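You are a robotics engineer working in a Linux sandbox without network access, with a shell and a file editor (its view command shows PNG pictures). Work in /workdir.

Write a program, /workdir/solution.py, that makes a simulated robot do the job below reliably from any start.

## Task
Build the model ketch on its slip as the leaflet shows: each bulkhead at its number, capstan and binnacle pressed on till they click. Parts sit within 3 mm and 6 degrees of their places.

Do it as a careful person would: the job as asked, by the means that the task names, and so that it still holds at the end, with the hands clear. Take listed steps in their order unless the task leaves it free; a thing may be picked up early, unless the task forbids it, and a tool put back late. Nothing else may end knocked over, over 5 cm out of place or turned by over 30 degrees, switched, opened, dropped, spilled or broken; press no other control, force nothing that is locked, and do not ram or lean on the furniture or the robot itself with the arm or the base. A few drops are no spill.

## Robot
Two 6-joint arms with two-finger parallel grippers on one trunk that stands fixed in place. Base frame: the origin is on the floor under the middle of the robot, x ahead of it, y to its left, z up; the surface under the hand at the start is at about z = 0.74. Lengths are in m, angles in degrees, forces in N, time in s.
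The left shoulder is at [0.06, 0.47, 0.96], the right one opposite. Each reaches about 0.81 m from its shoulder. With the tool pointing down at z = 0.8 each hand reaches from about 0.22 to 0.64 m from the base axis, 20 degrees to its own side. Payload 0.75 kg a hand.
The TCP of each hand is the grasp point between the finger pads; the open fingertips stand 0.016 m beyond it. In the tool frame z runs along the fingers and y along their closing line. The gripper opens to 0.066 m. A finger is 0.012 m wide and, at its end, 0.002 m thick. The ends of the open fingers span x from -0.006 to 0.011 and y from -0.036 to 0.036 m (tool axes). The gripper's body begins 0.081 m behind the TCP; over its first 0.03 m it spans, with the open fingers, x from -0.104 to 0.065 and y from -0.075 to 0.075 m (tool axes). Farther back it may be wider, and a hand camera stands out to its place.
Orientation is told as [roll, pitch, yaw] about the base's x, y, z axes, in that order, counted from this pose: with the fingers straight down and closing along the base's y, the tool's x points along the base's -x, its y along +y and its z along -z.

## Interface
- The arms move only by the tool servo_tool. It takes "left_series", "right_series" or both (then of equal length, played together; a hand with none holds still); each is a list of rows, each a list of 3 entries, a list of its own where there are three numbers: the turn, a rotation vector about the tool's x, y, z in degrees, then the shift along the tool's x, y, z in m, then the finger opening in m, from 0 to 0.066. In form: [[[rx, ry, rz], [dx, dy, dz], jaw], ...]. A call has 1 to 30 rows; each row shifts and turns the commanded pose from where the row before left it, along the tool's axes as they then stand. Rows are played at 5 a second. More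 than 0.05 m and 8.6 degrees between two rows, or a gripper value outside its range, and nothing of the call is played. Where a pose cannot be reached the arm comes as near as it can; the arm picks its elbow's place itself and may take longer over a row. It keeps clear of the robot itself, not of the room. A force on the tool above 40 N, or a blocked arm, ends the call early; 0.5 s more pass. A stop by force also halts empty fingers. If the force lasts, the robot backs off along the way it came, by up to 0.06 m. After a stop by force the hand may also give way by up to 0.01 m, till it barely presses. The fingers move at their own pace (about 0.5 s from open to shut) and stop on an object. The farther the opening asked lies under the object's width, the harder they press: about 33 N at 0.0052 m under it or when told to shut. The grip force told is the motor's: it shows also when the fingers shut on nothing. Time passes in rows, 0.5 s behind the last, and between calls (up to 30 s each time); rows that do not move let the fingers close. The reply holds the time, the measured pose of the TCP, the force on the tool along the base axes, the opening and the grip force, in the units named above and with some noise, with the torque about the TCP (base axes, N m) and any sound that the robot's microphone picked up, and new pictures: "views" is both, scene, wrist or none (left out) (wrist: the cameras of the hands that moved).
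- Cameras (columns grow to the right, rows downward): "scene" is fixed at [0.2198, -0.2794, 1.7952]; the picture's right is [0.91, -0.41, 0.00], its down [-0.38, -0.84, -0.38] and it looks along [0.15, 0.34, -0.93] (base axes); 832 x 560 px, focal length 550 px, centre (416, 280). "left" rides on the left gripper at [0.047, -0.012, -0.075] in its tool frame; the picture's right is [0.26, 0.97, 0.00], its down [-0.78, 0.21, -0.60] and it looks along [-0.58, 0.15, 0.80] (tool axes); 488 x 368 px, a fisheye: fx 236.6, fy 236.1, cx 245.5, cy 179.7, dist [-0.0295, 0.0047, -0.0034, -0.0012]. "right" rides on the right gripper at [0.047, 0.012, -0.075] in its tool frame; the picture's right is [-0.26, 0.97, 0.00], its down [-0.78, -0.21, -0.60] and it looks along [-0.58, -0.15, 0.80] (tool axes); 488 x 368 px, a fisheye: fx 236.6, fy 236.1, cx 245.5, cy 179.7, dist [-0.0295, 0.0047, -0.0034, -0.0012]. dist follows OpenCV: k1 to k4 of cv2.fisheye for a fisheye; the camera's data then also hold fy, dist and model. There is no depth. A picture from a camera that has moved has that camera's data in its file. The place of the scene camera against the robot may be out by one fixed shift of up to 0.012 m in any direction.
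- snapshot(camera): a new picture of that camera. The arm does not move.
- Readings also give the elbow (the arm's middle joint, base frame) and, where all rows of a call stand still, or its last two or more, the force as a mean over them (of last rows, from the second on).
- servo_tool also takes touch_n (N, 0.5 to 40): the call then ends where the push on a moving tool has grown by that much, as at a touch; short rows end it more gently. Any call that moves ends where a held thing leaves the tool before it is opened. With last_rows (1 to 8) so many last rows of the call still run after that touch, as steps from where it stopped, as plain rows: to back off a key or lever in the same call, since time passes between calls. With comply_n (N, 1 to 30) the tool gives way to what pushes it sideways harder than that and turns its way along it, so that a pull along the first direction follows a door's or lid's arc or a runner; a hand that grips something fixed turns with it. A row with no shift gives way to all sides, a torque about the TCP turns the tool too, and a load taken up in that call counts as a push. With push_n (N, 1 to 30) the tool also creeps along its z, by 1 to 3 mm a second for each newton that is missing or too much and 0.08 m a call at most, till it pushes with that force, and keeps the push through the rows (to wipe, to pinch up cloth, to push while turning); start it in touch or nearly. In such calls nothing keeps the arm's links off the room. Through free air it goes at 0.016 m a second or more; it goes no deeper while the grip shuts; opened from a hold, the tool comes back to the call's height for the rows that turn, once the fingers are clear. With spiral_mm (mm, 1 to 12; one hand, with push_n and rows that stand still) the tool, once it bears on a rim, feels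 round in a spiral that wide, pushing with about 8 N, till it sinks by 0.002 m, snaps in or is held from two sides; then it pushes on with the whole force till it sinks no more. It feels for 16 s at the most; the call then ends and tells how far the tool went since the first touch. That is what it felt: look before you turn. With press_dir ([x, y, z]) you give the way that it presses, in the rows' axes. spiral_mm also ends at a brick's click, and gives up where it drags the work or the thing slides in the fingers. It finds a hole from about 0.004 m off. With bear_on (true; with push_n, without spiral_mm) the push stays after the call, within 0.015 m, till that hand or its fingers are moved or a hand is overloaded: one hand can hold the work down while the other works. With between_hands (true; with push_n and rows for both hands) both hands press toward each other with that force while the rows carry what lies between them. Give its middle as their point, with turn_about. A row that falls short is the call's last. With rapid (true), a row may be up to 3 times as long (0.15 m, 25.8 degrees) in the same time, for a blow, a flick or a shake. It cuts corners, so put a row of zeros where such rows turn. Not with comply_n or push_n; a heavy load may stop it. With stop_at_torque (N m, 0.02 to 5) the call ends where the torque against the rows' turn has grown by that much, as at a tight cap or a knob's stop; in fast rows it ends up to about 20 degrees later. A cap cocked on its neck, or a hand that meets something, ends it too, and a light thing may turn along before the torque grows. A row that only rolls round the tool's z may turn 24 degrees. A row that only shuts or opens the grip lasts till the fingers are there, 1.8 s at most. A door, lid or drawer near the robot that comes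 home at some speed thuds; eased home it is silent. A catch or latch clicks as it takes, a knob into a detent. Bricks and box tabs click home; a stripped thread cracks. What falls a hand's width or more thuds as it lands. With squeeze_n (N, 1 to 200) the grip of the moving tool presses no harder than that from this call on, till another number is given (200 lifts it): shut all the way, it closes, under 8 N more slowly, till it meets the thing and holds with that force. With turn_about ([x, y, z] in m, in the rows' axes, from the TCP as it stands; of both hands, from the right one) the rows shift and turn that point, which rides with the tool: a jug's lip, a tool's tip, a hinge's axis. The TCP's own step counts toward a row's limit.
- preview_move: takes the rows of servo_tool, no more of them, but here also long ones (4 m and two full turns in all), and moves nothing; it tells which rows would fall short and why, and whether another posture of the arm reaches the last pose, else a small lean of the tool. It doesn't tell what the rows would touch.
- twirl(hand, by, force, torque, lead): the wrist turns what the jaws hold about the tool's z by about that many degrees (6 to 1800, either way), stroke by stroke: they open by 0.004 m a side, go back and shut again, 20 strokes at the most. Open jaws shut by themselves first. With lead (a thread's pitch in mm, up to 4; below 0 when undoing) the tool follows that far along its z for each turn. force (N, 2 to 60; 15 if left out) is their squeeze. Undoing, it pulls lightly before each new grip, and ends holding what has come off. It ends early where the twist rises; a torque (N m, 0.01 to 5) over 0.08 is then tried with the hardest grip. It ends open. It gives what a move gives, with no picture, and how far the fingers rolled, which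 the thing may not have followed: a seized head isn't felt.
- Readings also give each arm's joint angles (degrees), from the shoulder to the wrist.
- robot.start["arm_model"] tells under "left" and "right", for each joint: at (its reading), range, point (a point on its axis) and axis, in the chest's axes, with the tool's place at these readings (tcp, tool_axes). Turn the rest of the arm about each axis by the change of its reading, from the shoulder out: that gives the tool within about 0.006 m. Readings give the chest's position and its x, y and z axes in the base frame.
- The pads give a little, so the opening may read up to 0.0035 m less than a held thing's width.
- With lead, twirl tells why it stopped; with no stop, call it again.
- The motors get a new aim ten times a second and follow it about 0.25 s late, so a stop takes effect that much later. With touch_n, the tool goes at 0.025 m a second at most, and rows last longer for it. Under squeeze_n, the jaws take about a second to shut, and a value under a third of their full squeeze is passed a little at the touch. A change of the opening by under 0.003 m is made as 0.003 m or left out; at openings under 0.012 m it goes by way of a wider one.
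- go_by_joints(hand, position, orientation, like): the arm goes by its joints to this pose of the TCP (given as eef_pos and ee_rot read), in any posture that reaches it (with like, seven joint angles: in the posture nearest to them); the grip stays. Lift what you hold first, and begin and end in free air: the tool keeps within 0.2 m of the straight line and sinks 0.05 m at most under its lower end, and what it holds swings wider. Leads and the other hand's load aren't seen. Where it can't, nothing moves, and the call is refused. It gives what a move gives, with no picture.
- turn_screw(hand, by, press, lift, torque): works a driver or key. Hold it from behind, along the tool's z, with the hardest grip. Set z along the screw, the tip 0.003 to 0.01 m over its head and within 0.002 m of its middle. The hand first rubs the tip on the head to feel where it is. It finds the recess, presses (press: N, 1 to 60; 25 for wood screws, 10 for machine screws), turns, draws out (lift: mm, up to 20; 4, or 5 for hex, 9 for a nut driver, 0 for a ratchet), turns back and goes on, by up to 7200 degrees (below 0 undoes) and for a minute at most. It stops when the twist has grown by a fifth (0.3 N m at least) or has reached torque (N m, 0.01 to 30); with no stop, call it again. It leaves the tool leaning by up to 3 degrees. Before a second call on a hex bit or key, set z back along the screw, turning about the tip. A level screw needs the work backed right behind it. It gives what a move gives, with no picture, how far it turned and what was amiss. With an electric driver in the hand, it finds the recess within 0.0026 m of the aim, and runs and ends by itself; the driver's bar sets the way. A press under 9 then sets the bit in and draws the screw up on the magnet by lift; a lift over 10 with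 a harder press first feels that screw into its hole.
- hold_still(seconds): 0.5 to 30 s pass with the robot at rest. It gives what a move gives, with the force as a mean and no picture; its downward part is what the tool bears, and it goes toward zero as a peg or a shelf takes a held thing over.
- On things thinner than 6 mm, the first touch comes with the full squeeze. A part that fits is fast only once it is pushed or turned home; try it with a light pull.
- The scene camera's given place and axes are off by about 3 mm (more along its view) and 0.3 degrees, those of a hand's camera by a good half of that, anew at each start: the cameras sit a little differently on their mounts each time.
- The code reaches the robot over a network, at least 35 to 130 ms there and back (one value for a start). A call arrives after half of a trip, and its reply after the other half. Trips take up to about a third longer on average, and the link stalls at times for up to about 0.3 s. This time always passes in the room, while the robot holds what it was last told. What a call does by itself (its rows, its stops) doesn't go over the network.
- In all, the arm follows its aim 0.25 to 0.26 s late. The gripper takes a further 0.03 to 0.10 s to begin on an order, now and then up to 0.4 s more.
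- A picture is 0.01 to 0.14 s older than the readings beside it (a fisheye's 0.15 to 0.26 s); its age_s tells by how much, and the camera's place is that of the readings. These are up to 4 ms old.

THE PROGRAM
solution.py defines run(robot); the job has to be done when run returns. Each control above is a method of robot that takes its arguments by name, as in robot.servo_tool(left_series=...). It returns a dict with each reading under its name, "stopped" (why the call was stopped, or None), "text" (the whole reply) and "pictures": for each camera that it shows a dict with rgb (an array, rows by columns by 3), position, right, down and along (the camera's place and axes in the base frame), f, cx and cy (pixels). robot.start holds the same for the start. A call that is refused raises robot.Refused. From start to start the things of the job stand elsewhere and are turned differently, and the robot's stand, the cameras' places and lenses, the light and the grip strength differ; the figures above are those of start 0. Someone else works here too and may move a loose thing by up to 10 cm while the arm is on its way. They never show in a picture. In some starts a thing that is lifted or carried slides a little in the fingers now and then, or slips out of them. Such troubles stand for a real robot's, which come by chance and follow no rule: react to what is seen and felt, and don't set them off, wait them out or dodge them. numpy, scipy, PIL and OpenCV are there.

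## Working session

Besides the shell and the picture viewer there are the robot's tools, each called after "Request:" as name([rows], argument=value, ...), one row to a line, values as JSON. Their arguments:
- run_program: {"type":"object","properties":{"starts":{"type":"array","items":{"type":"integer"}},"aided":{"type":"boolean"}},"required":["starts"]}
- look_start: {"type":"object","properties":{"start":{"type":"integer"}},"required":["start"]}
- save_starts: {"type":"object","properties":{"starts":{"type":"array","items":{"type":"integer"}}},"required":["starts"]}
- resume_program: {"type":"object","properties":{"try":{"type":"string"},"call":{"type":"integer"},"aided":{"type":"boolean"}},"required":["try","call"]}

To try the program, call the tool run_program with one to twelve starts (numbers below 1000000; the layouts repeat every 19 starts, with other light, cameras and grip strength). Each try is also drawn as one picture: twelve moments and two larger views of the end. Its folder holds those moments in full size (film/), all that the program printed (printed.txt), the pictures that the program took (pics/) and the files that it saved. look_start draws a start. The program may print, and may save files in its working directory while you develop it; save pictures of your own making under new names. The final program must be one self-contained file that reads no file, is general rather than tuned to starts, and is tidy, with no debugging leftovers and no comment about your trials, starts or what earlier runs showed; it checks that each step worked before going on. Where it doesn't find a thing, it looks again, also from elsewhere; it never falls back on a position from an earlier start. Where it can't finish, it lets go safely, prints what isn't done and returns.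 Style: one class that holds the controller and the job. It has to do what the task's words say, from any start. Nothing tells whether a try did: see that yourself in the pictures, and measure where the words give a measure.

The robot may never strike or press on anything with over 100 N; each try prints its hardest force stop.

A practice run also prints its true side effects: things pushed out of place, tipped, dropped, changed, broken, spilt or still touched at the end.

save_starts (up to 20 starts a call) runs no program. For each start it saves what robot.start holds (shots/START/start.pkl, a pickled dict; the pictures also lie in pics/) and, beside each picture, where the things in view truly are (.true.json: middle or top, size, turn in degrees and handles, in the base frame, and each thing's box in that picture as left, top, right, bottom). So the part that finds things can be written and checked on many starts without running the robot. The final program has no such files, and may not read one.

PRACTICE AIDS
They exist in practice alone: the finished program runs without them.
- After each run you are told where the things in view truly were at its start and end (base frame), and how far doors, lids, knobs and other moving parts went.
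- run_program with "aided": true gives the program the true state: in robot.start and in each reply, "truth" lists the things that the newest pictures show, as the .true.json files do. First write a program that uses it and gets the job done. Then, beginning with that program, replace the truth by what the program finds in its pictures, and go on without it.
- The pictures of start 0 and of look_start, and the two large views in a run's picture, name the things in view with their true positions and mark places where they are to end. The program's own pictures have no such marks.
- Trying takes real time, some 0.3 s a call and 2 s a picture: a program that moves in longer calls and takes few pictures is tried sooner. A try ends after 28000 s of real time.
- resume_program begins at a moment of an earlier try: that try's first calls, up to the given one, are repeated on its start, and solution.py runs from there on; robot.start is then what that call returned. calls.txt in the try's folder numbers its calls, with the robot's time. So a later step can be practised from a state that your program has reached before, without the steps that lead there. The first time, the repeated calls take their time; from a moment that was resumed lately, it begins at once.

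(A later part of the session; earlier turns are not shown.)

```bash
cd /workdir && cat src/plan.py
```

```text
    # ------------------------------------------------------------ choosing grasps

    @staticmethod
    def reach_costs(arm, tools, lift, fine=False):
        """How awkward poses of the tool are for the arm, there and lifted; fine work wants a well bent elbow."""
        lifted = tools.copy()
        lifted[..., 2, 3] += lift
        q = solve_joints(arm.shoulder, np.array([tools, lifted])) - arm.errors.sum(0)
        room = joint_room(q).min(0)
        costs = 2.5 * np.exp(-np.abs(room) / (10 * DEG)) + fine * np.exp(3.5 - q[0, ..., 2] / (15 * DEG))
        return np.where((room > 0) & (tools[..., 2, 2] < 1.1 - fine), costs, np.inf)

    @staticmethod
    def opening(tool, width, obstacles):
        """How far to open the fingers for coming down to a pose, and the gap that this leaves."""
        ways = []
        for opening in min(width + 0.014, WIDEST), width + 0.008:
            gap = 7 * MM
            for height in (0, 0.015, 0.032, 0.05):
                gap = clearance(hand_bodies(shifted(tool, Z * height), opening), obstacles, gap, MM) if gap > MM else 0
            ways.append((gap, opening))
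            if gap > 2.5 * MM:
                break
        gap, opening = max(ways)
        return opening, gap

    def gap_cost(self, arm, tool, width, obstacles):
        """How tight it is for the open hand to come down to a pose."""
        opening, gap = self.opening(tool, width, obstacles)
        if gap <= MM or clearance([(HAND[3], arm_frames(arm.shoulder, solve_joints(arm.shoulder, tool)).forearm)], obstacles, 0.01) < 0.01:
            return np.inf
        return 1.4 * np.exp((MM - gap) / (1.5 * MM)) + (opening < width + 0.01)

    def options(self, thing, at, lift, but=(), fine=False):
        """The grasps of a thing at a pose: how awkward they are (by arm, turn and grasp) and how tight."""
        arms, tools = list(self.arms.values()), at @ thing.grasps.poses
        obstacles = self.obstacles(thing, *but) + [(thing.solid, at)]

        @lru_cache(maxsize=None)
        def tightness(a, turned, k):
            return self.gap_cost(arms[a], tools[turned, k], thing.grasps.widths[k], obstacles)

        return Record(arms=arms, reach=np.array([self.reach_costs(arm, tools, lift, fine) for arm in arms]), tightness=tightness)

    def pick_options(self, part):
        return self.options(part, self.place(part), 0.07)

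    def seat_options(self, part):
        return self.options(part, self.seat(part), part.entry + 0.04, fine=True)

    @staticmethod
    def best_turns(options):
        """For each arm and grasp, the cost of its best turn."""
        count, _, grasps = options.reach.shape
        return np.array([[cheapest(options.reach[a, :, k], lambda turned: options.tightness(a, turned, k))[1]
                          for k in range(grasps)] for a in range(count)])

    def seat(self, part):
        """Where a part belongs."""
        host = self.things[part.host]
        return (self.place(host) if host.host is None or host.parent is self.slip else self.seat(host)) @ part.seat

    def plan_carry(self, part):
        """The arm, turn and grasp that bring a part from where it is to its seat, and what that costs."""
        here, there = self.pick_options(part), self.seat_options(part)
        index, cost = cheapest(here.reach[:, :, None] + there.reach[:, None] + part.grasps.costs,
                               lambda a, t1, t2, k: here.tightness(a, t1, k) + there.tightness(a, t2, k))
        return index and (here.arms[index[0]], index[1], index[3]), cost

    def plan_pick(self, part):
        """The arm, turn and grasp that get hold of a part, if need be askew by a pose of the tool; and what that costs."""
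        random = np.random.default_rng(part.picks)
        steps = random.uniform(-1, 1, (80, 6)) * (3 * MM, 0, 3 * MM, 35 * DEG, 8 * DEG, 48 * DEG) * np.linspace(0, 1, 80)[:, None] ** 0.3
        skews = np.array([PADS @ nudged(np.eye(4), step) @ inverse(PADS) for step in steps])
        arms, at = list(self.arms.values()), self.place(part)
        tools, obstacles = at @ part.grasps.poses, self.obstacles(part) + [(part.solid, at)]
        turned, k = np.nonzero((tools[..., 2, 2] < -0.3) & (np.abs(tools[..., 2, 1]) < 0.6))
        tools = tools[turned, k][:, None] @ skews
        costs = 0.3 * part.grasps.costs[k][:, None] + 1.5 * steps.any(1) + np.linalg.norm(steps * (300, 0, 300, 6, 4, 4), axis=1)
        index, cost = cheapest(np.array([self.reach_costs(arm, tools, 0.07) for arm in arms]) + costs,
                               lambda a, g, s: self.gap_cost(arms[a], tools[g, s], part.grasps.widths[k[g]], obstacles))
        return index and (arms[index[0]], turned[index[1]], k[index[1]], skews[index[2]]), cost

    def plan_fit(self, arm, part):
        """The turn in which a held part is best fitted, or None."""
        tools, obstacles = self.seat(part) @ part.turns @ inverse(part.local), self.obstacles()
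        index, _ = cheapest(self.reach_costs(arm, tools, part.entry + 0.04, True),
                            lambda turned: self.gap_cost(arm, tools[turned], arm.width, obstacles))
        return index and part.turns[index]

    def plan_press(self, part):
        """The arm, and the pose of its tool in a part's frame, with which the shut fingers' tips bear on the part's top."""
        arms, obstacles, tilts = list(self.arms.values()), self.obstacles(part), np.arange(-60, 61, 15) * DEG
        tips = np.array([[pose(part.top, turn(Z * yaw) @ FINGERS_DOWN @ turn(Y * tilt))
                          @ pose(-Z * FINGERTIP - X * (1.5 - 3.5 * np.sign(tilt)) * MM) for tilt in tilts]
                         for yaw in np.arange(0, 360, 20) * DEG])
        tools = self.place(part) @ tips
        index, _ = cheapest(np.array([self.reach_costs(arm, tools, 0.05, True) for arm in arms]) + 2 * np.abs(tilts),
                            lambda a, *k: self.gap_cost(arms[a], tools[k], 0, obstacles))
        if index is None:
            raise LookupError(f'no way to press the {part.name}')
        return arms[index[0]], tips[index[1:]]

    def on_bench(self, points, margin):
        """Which points lie so far inside the bench's edges."""
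        return (np.abs(apply(inverse(self.place(self.bench)), points)[..., :2]) < np.subtract((0.396, 0.596), margin)).all(-1)

    def fit_costs(self, part):
        """For each arm and grasp, how awkward it is to fit a part that is held so."""
        return self.best_turns(self.seat_options(part)) + part.grasps.costs

    def plan_detour(self, arm, part, grip, width):
        """How to go on with a part that cannot be fitted as it is held at grip: a method with its arguments, or None."""
        usable = self.fit_costs(part)
        goal, cost = self.plan_relay(arm, part, grip, width, usable)
        meeting, other_cost = self.plan_handover(arm, part, grip, width, usable[int(arm.name == 'left')])
        if other_cost < cost:
            return self.hand_over, arm, part, *meeting
        return (self.put_down, arm, part, goal) if cost < 20 else None

    def plan_handover(self, giver, part, grip, width, usable):
        """Where to hold out a part, and the turn and grasp with which the other hand takes it; and what that costs."""
        taker, holding = self.other(giver), hand_bodies(grip, min(width + 0.014, WIDEST))
        fingers, costs = part.grasps.poses, np.tile(usable, (len(part.turns), 1))
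        for turned, k in zip(*np.nonzero(np.isfinite(costs))):
            way = [hand_bodies(fingers[turned, k] @ pose(-Z * back), min(part.grasps.widths[k] + 0.014, WIDEST)) for back in (0, 0.02, 0.04)]
            gap = clearance(sum(way, []), holding, 0.012, 3 * MM)
            free = gap > 3 * MM and clearance(sum(way, []), [(part.solid, np.eye(4))], MM, MM) >= MM
            costs[turned, k] += np.exp((5 * MM - gap) / (2 * MM)) if free else np.inf
        turned, k = np.unravel_index(np.argsort(costs, axis=None)[:30], costs.shape)
        random = np.random.default_rng(0)
        holds = np.tile(np.eye(4), (12000, 1, 1))
        holds[:, :3, :3] = Rotation.random(len(holds), random).as_matrix()
        holds[:, :3, 3] = random.uniform((0.26, -0.15, 0.92), (0.46, 0.15, 1.08), (len(holds), 3))
        giving = self.reach_costs(giver, holds @ grip, 0)
        holds, giving = holds[giving < 1.5], giving[giving < 1.5]
        taking = [self.reach_costs(taker, holds[:, None] @ fingers[turned, k] @ pose(-Z * back), 0) for back in (0, 0.09)]
        obstacles = self.obstacles(part)

        def crowding(h, g):
            tools = holds[h] @ grip, holds[h] @ fingers[turned[g], k[g]] @ pose(-Z * 0.09)
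            first, second = [self.bodies(arm, solve_joints(arm.shoulder, tool), WIDEST) for arm, tool in zip((giver, taker), tools)]
            return 0 if min(clearance(first + second, obstacles, 0.05), clearance(first, second, 0.05) + 0.01) >= 0.045 else np.inf

        total = giving[:, None] + np.maximum(*taking) + costs[turned, k]
        index, cost = cheapest(np.where(total < total.min(initial=20) + 1.5, total, np.inf), crowding)
        return index and (holds[index[0]], turned[index[1]], k[index[1]]), cost

    def plan_relay(self, arm, part, grip, width, usable):
        """Where to put down a part that is held at grip, if possible so that it can be taken again in a way that fits;
        and what that costs, which is 20 or more where it cannot."""
        obstacles, table = self.obstacles(part), [(self.bench.solid, self.place(self.bench))]
        spots = [p for x in np.arange(0.22, 0.56, 0.03) for y in np.arange(-0.56, 0.57, 0.04) for p in [np.array([x, y, TABLE])]]
        spots += [apply(self.place(self.board), (x, y, MAT * MM)) for x in (-0.1, -0.05, 0, 0.05) for y in (0, 0.03, 0.06)]
        room = min(part.solid.radius, 0.035) + 0.02
        ball = solid(lathe([(room / MM, 2), (room / MM, 40)], count=8).blocks, 0.01)
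        spots = [p for p in spots if self.on_bench(p, room) and clearance([(ball, pose(p))], obstacles, MM, MM) >= MM]
        spots = np.array([flat_pose(*p, yaw) for p in spots[::len(spots) // 40 + 1] for yaw in np.arange(0, 360, 30) * DEG])
        lying = [stance for stance in part.stances if apply(stance, part.solid.centre)[2] < 0.02]
        places, costs = [], []
        for stance in (lying + list(stances(part.shape, [-self.place(part)[2, :3]]))) * bool(len(spots)):
            tools = spots[0] @ stance @ part.grasps.poses
            turned, k = np.nonzero((tools[..., 2, 2] < -0.5) & (np.abs(tools[..., 2, 1]) < 0.2) & np.isfinite(usable).any(0))
            gaps = np.array([self.gap_cost(arm, tools[i, j], part.grasps.widths[j], table) for i, j in zip(turned, k)])
            again = spots[:, None] @ stance @ part.grasps.poses[turned, k]
            onward = [self.reach_costs(a, again, 0.07) + gaps + cost[k] for a, cost in zip(self.arms.values(), usable)]
            onward = np.min(onward, axis=(0, 2), initial=20) if len(places) < len(lying) else 25
            places.append(spots @ stance)
            costs.append(self.reach_costs(arm, places[-1] @ grip, 0.07) + onward)

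        def tightness(s, k):
            borne = self.on_bench(apply(places[s][k], (part.solid.points + part.solid.centre) / 2), 0.01).all()
            clear = borne and clearance([(part.solid, shifted(places[s][k], Z * 0.015))], obstacles, 0.012) >= 0.012
            return self.gap_cost(arm, places[s][k] @ grip, width, obstacles) if clear else np.inf

        index, cost = cheapest(np.array(costs), tightness)
        return index and places[index[0]][index[1]], cost

    # ------------------------------------------------------------ choosing where a base should stand

    def plan_drag(self, base, goal):
        """The arm and grasp that drag a base to the goal, or None. The base may follow only half of the hand's turn."""
        start, riders = self.place(base), self.riders(base)
        step = difference(goal, start)
        path = np.array([nudged(start, step * share) for share in np.linspace(0, 1, 5)])
        others = self.obstacles(base, self.bench, *riders)
        lagging = [nudged(start, step * (1, 1, 1, 1, 1, 0.5) * share) for share in (0.5, 1)]
        if not keeps_clear(base.solid, path, others, 0.01) or not keeps_clear(base.solid, [start] + lagging, others, 0):
            return None
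        here = self.options(base, start, 0.05)
        there = self.options(base, goal, 0.05, riders)
        along = np.array([self.reach_costs(arm, path[:, None, None] @ base.grasps.poses, 0.05).max(0) for arm in here.arms])
        index, _ = cheapest(along + base.grasps.costs, lambda *index: here.tightness(*index) + there.tightness(*index))
        return index and (here.arms[index[0]], *index[1:])

    def plan_tow(self, goal):
        """The arm and the grasp at an end of the slip that bring it nearest to the goal, and its poses on the way; or None.
        The slip turns as friction makes it. The stern goes first, for the hand needs more room there."""
        arms, grips, start = list(self.arms.values()), slip_ends(), self.place(self.slip)
        load = [self.slip] + self.riders(self.slip)
        others, things, obstacles = self.obstacles(*load), self.obstacles(self.bench, *load), self.obstacles()
        paths = np.array([[[start @ np.linalg.matrix_power(flat_pose(x, y, 0, grip[0, 3] * y / 0.16 ** 2), k) for k in range(12)]
                           for x, y in circle(0, 0, 0.015, 12)] for grip in grips])
        tools, misses = paths @ grips[:, None, None], np.reshape([astray(T, goal) for T in paths.reshape(-1, 4, 4)], paths.shape[:3])
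        costs = np.maximum.accumulate([self.reach_costs(arm, tools, 0.04) for arm in arms], -1)
        costs += 100 * misses + 15 * grips[:, 0, 3, None, None]

        @lru_cache(maxsize=None)
        def free(g, way, k):
            if k == 0:
                return clearance([body for back in (0, 0.02, 0.04, 0.06) for body in hand_bodies(tools[g, 0, 0] @ pose(-Z * back), 0.022)],
                                 obstacles, 3 * MM) >= 3 * MM
            return (free(g, way * (k > 1), k - 1) and keeps_clear(self.slip.solid, [start, paths[g, way, k]], things, 0.011)
                    and clearance(hand_bodies(tools[g, way, k], 0.022), others, 8 * MM) >= 8 * MM)

        index, _ = cheapest(np.where(misses < astray(start, goal) - 5 * MM, costs, np.inf), lambda _, *way: 0 if free(*way) else np.inf)
        return index and (arms[index[0]], grips[index[1]], paths[index[1:3]][1:index[3] + 1])

    def riders(self, base):
        """The things that stand on a base."""
        return [thing for thing in self.known() if thing.parent is base or getattr(thing.parent, 'parent', None) is base]

    def plan_stand(self, base, needs):
        """A better place for a base, or None. Each need is a list of ways to meet it: an arm, poses of the tool in the
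        base's frame, their costs and how far they lift. The first need counts the most."""
        start = self.place(base)
        steps = np.array([(x, y, yaw) for x in np.arange(-0.27, 0.1, 0.03) for y in np.arange(-0.16, 0.17, 0.04)
                          for yaw in np.arange(-60, 61, 15) * DEG]).round(6)
        stands = np.array([nudged(start, np.r_[x, y, 0, 0, 0, yaw]) for x, y, yaw in steps])
        moved = np.linalg.norm(steps * (5, 5, 1), axis=1)
        borne = self.on_bench(stands[:, None, :3, 3] + stands[:, None, :3, 0] * [[-0.12], [0.12]], 0.03).all(1)
        stands, moved = stands[borne | (moved == 0)], moved[borne | (moved == 0)]
        costs = moved + 2.0 * (moved > 0)
        for k, ways in enumerate(needs):
            ways = [np.concatenate([(self.reach_costs(arm, some[:, None] @ tools, lift, base is self.slip) + cost).min(1)
                                    for some in np.array_split(stands, len(stands) // 60 + 1)]) for arm, tools, cost, lift in ways]
            costs += np.min(ways + [np.full(len(stands), 14.0 if k else 100.0)], axis=0)
        index, _ = cheapest(costs, lambda k: np.inf if moved[k] and not self.plan_drag(base, stands[k])
                            else 8 * (base is self.slip and not self.towable(stands[k])))
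        return stands[index] if moved[index] else None

    def towable(self, stand):
        """Whether the slip could be towed home from a stand."""
        others = self.obstacles(self.slip, *self.parts)
        return astray(stand, self.slip.home) < 0.03 or any(
            np.isfinite([self.reach_costs(arm, tool, 0.04) for arm in self.arms.values()]).any()
            and clearance(hand_bodies(tool, WIDEST) + hand_bodies(tool @ pose(-Z * 0.06), WIDEST), others, 0.02) >= 0.02
            for tool in (stand @ grip for grip in slip_ends() if grip[0, 3] < 0))

    def seat_needs(self, part):
        """The ways to reach a part's seat, for plan_stand()."""
        picks = np.minimum(self.best_turns(self.pick_options(part)), 6.0) + part.grasps.costs
        seat, ways = inverse(self.place(self.slip)) @ self.seat(part), []
        slant = part.grasps.poses[0, :, 2, 2]
        for arm, costs in zip(self.arms.values(), picks):
            order = np.array([k for k in np.argsort(costs) if slant[k] < -0.3])
            order = order[np.unique(part.grasps.poses[0, order, :3, :3].round(2), axis=0, return_index=True)[1]]
            ways.append((arm, (seat @ part.grasps.poses[:, order]).reshape(-1, 4, 4), np.tile(costs[order], len(part.turns)),
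                         part.entry + 0.04))
        return ways

    def pick_needs(self, part):
        """The ways to reach a part in the rack, for plan_stand()."""
        downward = part.grasps.poses[0, :, 2, 2] < -0.5
        tools = (part.local @ part.grasps.poses[:, downward]).reshape(-1, 4, 4)
        return [(arm, tools, np.tile(part.grasps.costs[downward], len(part.turns)), 0.07) for arm in self.arms.values()]
```

```bash
cd /workdir && cat src/job.py
```

```text
    # ------------------------------------------------------------ taking and releasing

    def take(self, arm, thing, turned, k, skew=np.eye(4)):
        """Grip a thing that stands still. One that is gripped askew is only good for putting down in a better place."""
        thing.local = thing.local @ thing.turns[turned]
        grip, width = thing.grasps.poses[0, k], thing.grasps.widths[k]
        thing.picks += 1
        thing.grasps.costs[k] += 0.3
        goal, obstacles = self.place(thing) @ grip @ skew, self.obstacles()
        wide = clearance(hand_bodies(shifted(goal, Z * 0.05), WIDEST), obstacles, 0.01) >= 0.01
        self.travel(arm, shifted(goal, Z * 0.05), WIDEST if wide else self.opening(goal, width, obstacles)[0])
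        self.confirm(arm, thing)
        goal, askew = self.place(thing) @ grip @ skew, skew[1, 1] < 0.98
        arm.jaw, _ = self.opening(goal, width, self.obstacles())
        self.glide(arm, shifted(goal, Z * 0.04), shifted(goal, Z * 0.016), pace=0.008)
        if not self.lower(arm, arm, goal, 0, 7 * MM, 4 * MM, 0.7) and self.height(arm, goal) > 2.5 * MM:
            thing.lost = True
            raise RuntimeError(f'the fingers landed on something by the {thing.name}')
        self.ease(arm)
        self.grip(arm, thing, grip, width, 0.012 * askew)
        thing.snags = SNAGS * askew

    def grip(self, arm, thing, grip, width, doubt=0):
        thing.touched, thing.grip = True, grip
        self.set_jaw(arm, 0.0)
        if not -4.5 * MM - doubt < arm.width - width < 2.5 * MM + doubt:
            thing.lost = True
            raise RuntimeError(f'the fingers missed the {thing.name}')

    def confirm(self, arm, thing):
        """Look whether a thing is still where it was."""
        root, view = self.root(thing), self.snap(arm.camera)
        board_gone = root.host is not None and self.observe(view, self.board)['board'] is False
        for shift, angle in ((1.5 * MM, 0.7 * DEG), (8 * MM, 5 * DEG)):
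            self.loosen(root, (shift, shift, 0), (0, 0, angle))
            self.loosen(thing, 0.15 * shift, 0.15 * angle)
            if self.shows(view, thing) is not False:
                return
        (thing if root is thing or self.shows(view, root) else root).lost = True
        self.board.lost |= board_gone
        raise RuntimeError(f'the {thing.name} is not where it was')

    def pinch(self, arm, part):
        """Hang a part on the hand that grips it. The fingers square it up and centre it; along them it lies as it may."""
        slide = inverse(self.place(arm) @ PADS) @ self.place(part) @ part.grip @ PADS
        slide = pose(slide[:3, 3] * (1, 0, 1), turn(Y * difference(slide, np.eye(4))[4]))
        self.put(part, arm, PADS @ slide @ inverse(part.grip @ PADS), *IN_HAND)
        arm.held = part

    def lift(self, arm, part):
        self.pinch(arm, part)
        here, part.pressed, part.clicked = self.place(arm), 0, False
        self.glide(arm, *[shifted(here, Z * height) for height in (0.004, 0.01, 0.018, 0.028, 0.07)], pace=0.014)

    def let_go(self, arm, parent):
        self.ease(arm)
        part, arm.held = arm.held, None
        self.hang(part, parent, 2 * MM, 3 * DEG)
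        self.withdraw(arm)

    def withdraw(self, arm, rises=(0.5, 0, 1)):
        """Open the fingers and draw them back the freest way."""
        here, obstacles = self.place(arm), self.obstacles() + self.bodies(self.other(arm))
        if arm.jaw == 0:
            self.set_jaw(arm, self.opening(here, arm.width + 2 * MM, obstacles)[0])
        ways = [unit(Z * share - here[:3, 2] * (1 - share)) for share in rises]
        way = max(ways, key=lambda way: sum(clearance(hand_bodies(shifted(here, way * s), arm.width), obstacles, 0.012)
                                            for s in (0.008, 0.016, 0.03, 0.05)))
        self.glide(arm, *[shifted(here, way * s) for s in (0.006, 0.016, 0.05)], pace=0.014)

    def put_down(self, arm, part, goal):
        self.travel(arm, shifted(self.tool_for(arm, part, goal), Z * 0.04))
        self.glide(arm, shifted(self.tool_for(arm, part, goal), Z * 0.012))
        self.lower(arm, part, goal, -8 * MM, 6 * MM)
        self.let_go(arm, None)
        part.lost = True

    def hand_over(self, giver, part, hold, turned, k):
        """Hold a part out and take it with the other hand."""
        taker, grip, width = self.other(giver), part.grasps.poses[turned, k], part.grasps.widths[k]
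        self.travel(giver, self.tool_for(giver, part, hold))
        self.travel(taker, self.place(part) @ grip @ pose(-Z * 0.09), WIDEST)
        self.see_held(giver, part, [self.snap(giver.camera), self.snap(taker.camera)])
        if np.linalg.norm(difference(self.place(part), hold) * (1, 1, 1, 0.1, 0.1, 0.1)) > 0.025:
            raise RuntimeError(f'the {part.name} has shifted in the hand')
        taker.jaw, goal = min(width + 0.014, WIDEST), self.place(part) @ grip
        self.glide(taker, goal @ pose(-Z * 0.05), goal @ pose(-Z * 0.022))
        self.reach_in(taker, goal)
        self.grip(taker, part, grip, width)
        self.pinch(taker, part)
        self.loosen(part, MM, 2 * DEG, PADS[:3, 3])
        giver.held = None
        self.withdraw(giver, (0,))

    def drag(self, base, goal):
        """Take a base near its middle and slide it over the bench."""
        plan = self.plan_drag(base, goal)
        if plan is None:
            raise LookupError(f'no way to slide the {base.name}')
        self.take(plan[0], base, *plan[1:])
        self.slide(plan[0], base, goal)

    def tow(self, arm, grip, path):
        """Take the slip by an end and slide it over the bench."""
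        self.travel(arm, self.place(self.slip) @ grip @ pose(-Z * 0.06), WIDEST)
        self.confirm(arm, self.slip)
        arm.jaw, goal = 0.022, self.place(self.slip) @ grip
        self.glide(arm, goal @ pose(-Z * 0.05), goal @ pose(-Z * 0.02), pace=0.008)
        self.reach_in(arm, goal)
        self.grip(arm, self.slip, grip, 6 * MM)
        self.slide(arm, self.slip, *path)

    def slide(self, arm, base, *path):
        grip = inverse(self.place(base)) @ self.place(arm)
        try:
            self.glide(arm, *[T @ grip for T in path], pace=0.008)
        finally:
            moved = self.place(arm) @ inverse(grip)
            self.put(base, None, flat_pose(*moved[:2, 3], TABLE, yaw_of(moved)), (6 * MM, 6 * MM, 0.4 * MM),
                     (0.1 * DEG, 0.1 * DEG, 4 * DEG), self.place(arm)[:3, 3])
        self.withdraw(arm)
        self.set_jaw(arm, WIDEST)
        self.confirm(arm, base)

    # ------------------------------------------------------------ fitting a part

    def watch(self, arm, part, tool):
        """Have the other hand's camera look at a held part and at its seat, from another side than the last time."""
        point = self.seat(part)[:3, 3] + Z * (part.entry + 0.015)
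        helper, things = self.other(arm), [self.things[part.host], part]
        avoid = hand_bodies(shifted(tool, Z * part.entry / 2), WIDEST)
        for sights, ranges in ((part.sights, (0.13, 0.18, 0.25)), ((), (0.13, 0.18, 0.25, 0.32, 0.4))):
            q = self.viewpoint(helper, point, things, sights, ranges, avoid, tool[:3, 1])
            if q is not None:
                self.travel(helper, q, WIDEST)
                part.sights = [self.sight(helper.camera, point)]
                return

    def see_hull(self, *cameras):
        """Take pictures and measure the hull in them; the slip may have been pushed."""
        views, hull = [self.snap(camera) for camera in cameras], [self.slip] + [self.deck] * (self.deck.parent is self.slip)
        for shift, angle in ((MM, 0.5 * DEG), (8 * MM, 4 * DEG)):
            self.loosen(self.slip, (shift, shift, 0), (0, 0, angle))
            if any([any(self.observe(view, *hull).values()) for view in views]):
                return views
        self.slip.lost = True
        raise RuntimeError('the slip is not where it was')

    def see_held(self, arm, part, views):
        """Measure a held part, which may have slid or swung in the fingers."""
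        self.loosen(part, (1.2 * MM, 0.2 * MM, 1.2 * MM), (0.3 * DEG, 2 * DEG, 0.3 * DEG), PADS[:3, 3])
        fits, others = [self.measure(view, part) for view in views], self.shapes(part)
        tracked = any(fit.good for fit in fits) and all(fit.share > 0.7 * part.least or fit.count < 20 for fit in fits)
        tool = self.place(arm)
        kept = fit_shape(views, part.shape, self.place(part), play_of(MM, DEG), others, (3, 2), spacing=2.5)
        slid = any_slide(views, part, tool, part.local, others)
        if tracked and slid.merit < kept.merit + 0.12:
            return
        shows = slid.share > 0.9 * part.least
        self.put(part, arm, inverse(tool) @ slid.pose if shows else part.local, *IN_HAND)
        if not shows or not any([self.measure(view, part).good for view in views]):
            raise RuntimeError(f'the {part.name} does not show in the hand')

    def fit(self, arm, part, turned):
        """Put a held part into its seat and release it."""
        tool = self.tool_for(arm, part, self.seat(part) @ turned)
        self.travel(arm, shifted(tool, Z * (part.entry + 0.036)))
        self.watch(arm, part, tool)
        for attempt in range(5):
            self.see_held(arm, part, self.see_hull(self.other(arm).camera, arm.camera))
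            goal = shifted(self.seat(part) @ turned, aim_off(part.tries))
            error = difference(self.place(part), goal)
            if np.linalg.norm(error[:2]) < (0.9 + 0.4 * attempt) * MM and np.linalg.norm(error[3:]) < 1.5 * DEG and error[2] < part.entry + 7 * MM:
                if self.feel_in(arm, part, goal):
                    break
                part.tries += 1
                self.glide(arm, shifted(self.place(arm), Z * (part.entry + 0.012 - self.height(part, goal))))
            elif self.plan_fit(arm, part) is None:
                return
            elif attempt < 4:
                self.close_in(arm, part, goal, part.entry + 3.5 * MM)
        else:
            raise RuntimeError(f'the {part.name} did not go in')
        self.lower(arm, part, goal, 6 * MM, 10 * MM, 8 * MM, 0)
        self.push_home(arm, part)

    def feel_in(self, arm, part, goal):
        """Lower a part until its seat has caught it; where it lands on a rim, rub it round lightly."""
        self.lower(arm, part, goal, part.entry + 1.5 * MM, 5.5 * MM)
        for _ in range(5):
            if np.linalg.norm(difference(self.place(part), goal)[:2]) > 0.6 * MM and self.height(part, goal) > part.entry:
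                self.step_down(arm, part, goal, 0.2 * MM)
        self.lower(arm, part, goal, part.caught + 0.012, 5.5 * MM, 5 * MM)
        for radius in (2.5 * MM, 4 * MM, None):
            if self.lower(arm, part, goal, part.caught, 5.5 * MM, 2.5 * MM):
                return True
            if radius:
                self.play(arm, [shifted(arm.aim, (x, y, 0)) for x, y in circle(0, 0, radius, 8)] + [arm.aim])
        return False

    def bear_down(self, arm, part, force):
        """Push straight down on a part, harder and harder up to about that force or until it clicks; then stop pushing.
        Tells whether the hand was borne all along."""
        aim, tool = arm.aim, self.place(arm)
        for _ in range(force // 3):
            if part.clicked or self.reply[arm.name + '_wrist_force'][2] > 34 or self.height(arm, tool) < -6 * MM:
                break
            self.press(arm, tool, 3)
        sunk = self.height(arm, tool)
        self.play(arm, [shifted(aim, Z * sunk)], rest=0, stride=8 * MM)
        return sunk > -6 * MM

    def push_home(self, arm, part):
        """Push a held part lightly into its seat and release it."""
        self.lower(arm, part, self.seat(part), -6 * MM, 6 * MM, 4 * MM, 0)
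        self.bear_down(arm, part, 3)
        self.let_go(arm, self.things[part.host])
        self.check_seat(part, self.other(arm).camera, arm.camera)

    def press_on(self, part):
        """Press a part that stands in its seat with the tips of the shut fingers, which cannot slide along it as a grip does."""
        arm, tip = self.plan_press(part)
        self.travel(arm, shifted(self.place(part) @ tip, Z * 0.05), WIDEST)
        self.confirm(arm, part)
        arm.jaw, goal = 0.0, self.place(part) @ tip
        self.glide(arm, shifted(goal, Z * 0.04), shifted(goal, Z * 0.016), pace=0.008)
        self.lower(arm, arm, goal, 3 * MM, 7 * MM, 4 * MM, 0.7)
        if not self.lower(arm, arm, goal, -0.008 - part.caught, 7 * MM, 4 * MM, 0):
            part.pressed += int(self.bear_down(arm, part, 45 if part.clicks else 12))
        self.ease(arm)
        self.withdraw(arm)
        self.set_jaw(arm, WIDEST)
        self.check_seat(part, arm.camera)

    def check_seat(self, part, *cameras):
        """Measure a released part; it may have sunk home or stayed as it was."""
        host, released, views = self.things[part.host], part.local, self.see_hull(*cameras)
        rise = max(released[2, 3] - part.seat[2, 3], 0) / 2
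        home = shifted(part.seat @ self.nearest_turn(part), Z * rise)
        for local, shift, angle in ((home, (0.6 * MM, 0.6 * MM, rise + 1.5 * MM), DEG), (released, 5 * MM, 8 * DEG)):
            self.put(part, host, local, shift, angle)
            if any([self.measure(view, part).good for view in views]):
                return
        part.lost = True

    def nearest_turn(self, part):
        axes = (inverse(self.seat(part)) @ self.place(part))[:3, :3]
        return max(part.turns, key=lambda turned: np.sum(turned[:3, :3] * axes))

    def misfit(self, part):
        """The step from a part's seat to the part."""
        return difference(self.place(part), self.seat(part) @ self.nearest_turn(part)) * (1, 1, 1, 1, 1, len(part.turns) <= 2)

    def caught(self, part):
        step = self.misfit(part)
        return np.linalg.norm(step[:2]) < 2.5 * MM and step[2] < part.caught and np.linalg.norm(step[3:]) < 6 * DEG

    def seated(self, part):
        if part.lost or self.holder(part):
            return False
        step = self.misfit(part)
        home = part.clicked or not part.clicks or part.pressed > 1
        return home and np.linalg.norm(step[:3] * (1, 1, 0.85)) < 2.2 * MM and np.linalg.norm(step[3:]) < 4 * DEG

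    def holder(self, part):
        return next((arm for arm in self.arms.values() if arm.held is part), None)

    # ------------------------------------------------------------ the job

    def make_room(self, part):
        """Draw the rack or the slip within reach for a part and for those that follow it; tells whether one was moved."""
        ahead = self.parts[next(k for k, other in enumerate(self.parts) if other is part):]
        base, stand = self.rack, None
        if part.parent is base and not np.isfinite(self.best_turns(self.pick_options(part))).any():
            stand = self.plan_stand(base, [self.pick_needs(other) for other in ahead if other.parent is base])
        if stand is None and self.deck.parent is not self.slip:
            group = [other for other in ahead if (other.store == 'rack') == (part.store == 'rack') and not other.lost]
            base, stand = self.slip, self.plan_stand(self.slip, [self.seat_needs(other) for other in group])
        if stand is not None:
            self.drag(base, stand)
        return stand is not None

    def seize(self, part):
        """Grip a part, if possible in a way that lets it be fitted; tells with which arm."""
        if len(part.turns) > 2 and abs(self.place(part)[2, 2]) < 0.95:
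            axes = self.place(part)
            part.local = part.local @ flat_pose(0, 0, 0, np.arctan2(axes[2, 1], axes[2, 0]))
        plan, cost = self.plan_carry(part)
        for _ in range(3):
            if self.caught(part) or (cost < 3 and part.name not in ('bulkhead 1', 'deck')) or not self.make_room(part):
                break
            plan, cost = self.plan_carry(part)
        if cost > 6 and not self.caught(part):
            pick, pick_cost = self.plan_pick(part)
            plan = pick if pick_cost + 3 < cost else plan
        if plan is None:
            part.lost = True
            raise LookupError(f'no way to take the {part.name}')
        self.take(plan[0], part, *plan[1:])
        return plan[0]

    def set_aside(self, arm):
        """Put down what a hand holds."""
        part = arm.held
        goal, _ = self.plan_relay(arm, part, inverse(part.local), arm.width, self.fit_costs(part))
        if goal is None:
            raise LookupError(f'no place to put down the {part.name}')
        self.put_down(arm, part, goal)

    def advance(self, part):
        """Do the next thing that brings a part to its seat."""
        lost, arm = [thing for thing in (self.slip, self.rack, self.board, part) if thing.lost], self.holder(part)
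        if lost:
            self.find(lost[0])
        elif self.caught(part) and arm:
            self.push_home(arm, part)
        elif self.caught(part) and part.pressed <= part.clicks:
            self.press_on(part)
        elif arm is None:
            self.lift(self.seize(part), part)
        elif part.snags >= SNAGS:
            self.set_aside(arm)
        elif (turned := self.plan_fit(arm, part)) is not None:
            self.fit(arm, part, turned)
        elif detour := self.plan_detour(arm, part, inverse(part.local), arm.width):
            detour[0](*detour[1:])
        else:
            self.set_aside(arm)

    def recover(self):
        """After a step that failed: note what was dropped, and bring empty hands clear."""
        for arm in self.arms.values():
            if arm.held and arm.width < 2 * MM:
                self.put(arm.held, None, pose((*self.middle(arm.held)[:2], TABLE)), 0.05, 30 * DEG)
                arm.held.lost, arm.held = True, None
            self.ease(arm)
            if not arm.held and clearance(self.bodies(arm), self.obstacles() + self.bodies(self.other(arm)), 0.015) < 0.015:
                self.withdraw(arm)

    def persist(self, thing, done, step, patience=30):
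        """Repeat a step with a thing until it is done, whatever goes wrong on the way; tells whether it is."""
        failed = False
        while patience > 0 and not done(thing):
            patience -= 1
            try:
                if failed:
                    self.recover()
                step(thing)
                failed = False
            except (RuntimeError, LookupError, self.robot.Refused) as trouble:
                print(f'{thing.name}: {trouble}')
                patience -= 12 if isinstance(trouble, LookupError) else 1
                thing.snags, failed = thing.snags + 1, True
        return done(thing)

    def mount(self, part):
        self.task = part
        return self.persist(part, self.seated, self.advance)

    def review(self, parts):
        """Look whether mounted parts are still in their seats."""
        view = None
        for part in (part for part in parts if not self.riders(part)):
            self.loosen(part, 0.7 * MM, 0.7 * DEG)
            with suppress(RuntimeError):
                if not (view and self.shows(view, part)):
                    view = None
                    view = self.look(self.middle(part), [part], ranges=(0.2, 0.26))
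                    if not self.shows(view, part):
                        view = None
                        self.verify(part)

    def assemble(self, parts):
        """Mount parts in their order, until a review finds them all in their seats; tells whether they are."""
        for _ in range(3):
            if not all(self.mount(part) for part in parts):
                return False
            self.review(parts)
            if all(map(self.seated, parts)):
                return True
        return False

    def at_home(self, base):
        return not base.lost and astray(self.place(base), base.home) < 0.03

    def bring_home(self, base):
        """Do the next thing that brings a base back to where it stood; a slip with its deck on can only be towed."""
        if base.lost:
            self.find(base)
        elif self.deck.parent is not base:
            step = difference(base.home, self.place(base))
            goals = (nudged(self.place(base), step * share) for share in (1, 0.9, 0.8, 0.6, 0.4))
            self.drag(base, next((goal for goal in goals if self.plan_drag(base, goal)), base.home))
        elif plan := self.plan_tow(base.home):
            self.tow(*plan)
        else:
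            raise LookupError('no way to tow it back')

    def build(self):
        """Do the job, put the bases back and clear the hands; tells what is not done."""
        arms, bases = self.arms.values(), [self.rack, self.slip]
        if not self.persist(self.bench, lambda _: all(arm.calibrated for arm in arms), lambda _: self.survey(), 14):
            return ['nothing is built']
        if self.assemble(self.parts[:7]):
            self.persist(self.rack, self.at_home, self.bring_home, 13)
            self.assemble(self.parts[7:])
        for arm in arms:
            if arm.held:
                self.persist(arm.held, lambda part: not self.holder(part), lambda part: self.set_aside(self.holder(part)), 4)
        for base in bases + [self.rack]:
            self.persist(base, self.at_home, self.bring_home, 13)
        for arm in arms:
            self.persist(self.bench, lambda _: self.resting(arm), lambda _: self.rest(arm), 4)
        return ([f'the {part.name} is not in its place' for part in self.parts if not self.seated(part)]
                + [f'the {part.name} was not heard to click' for part in self.parts if part.clicks and not part.clicked]
                + [f'the {base.name} is not back where it stood' for base in bases if not self.at_home(base)])
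```

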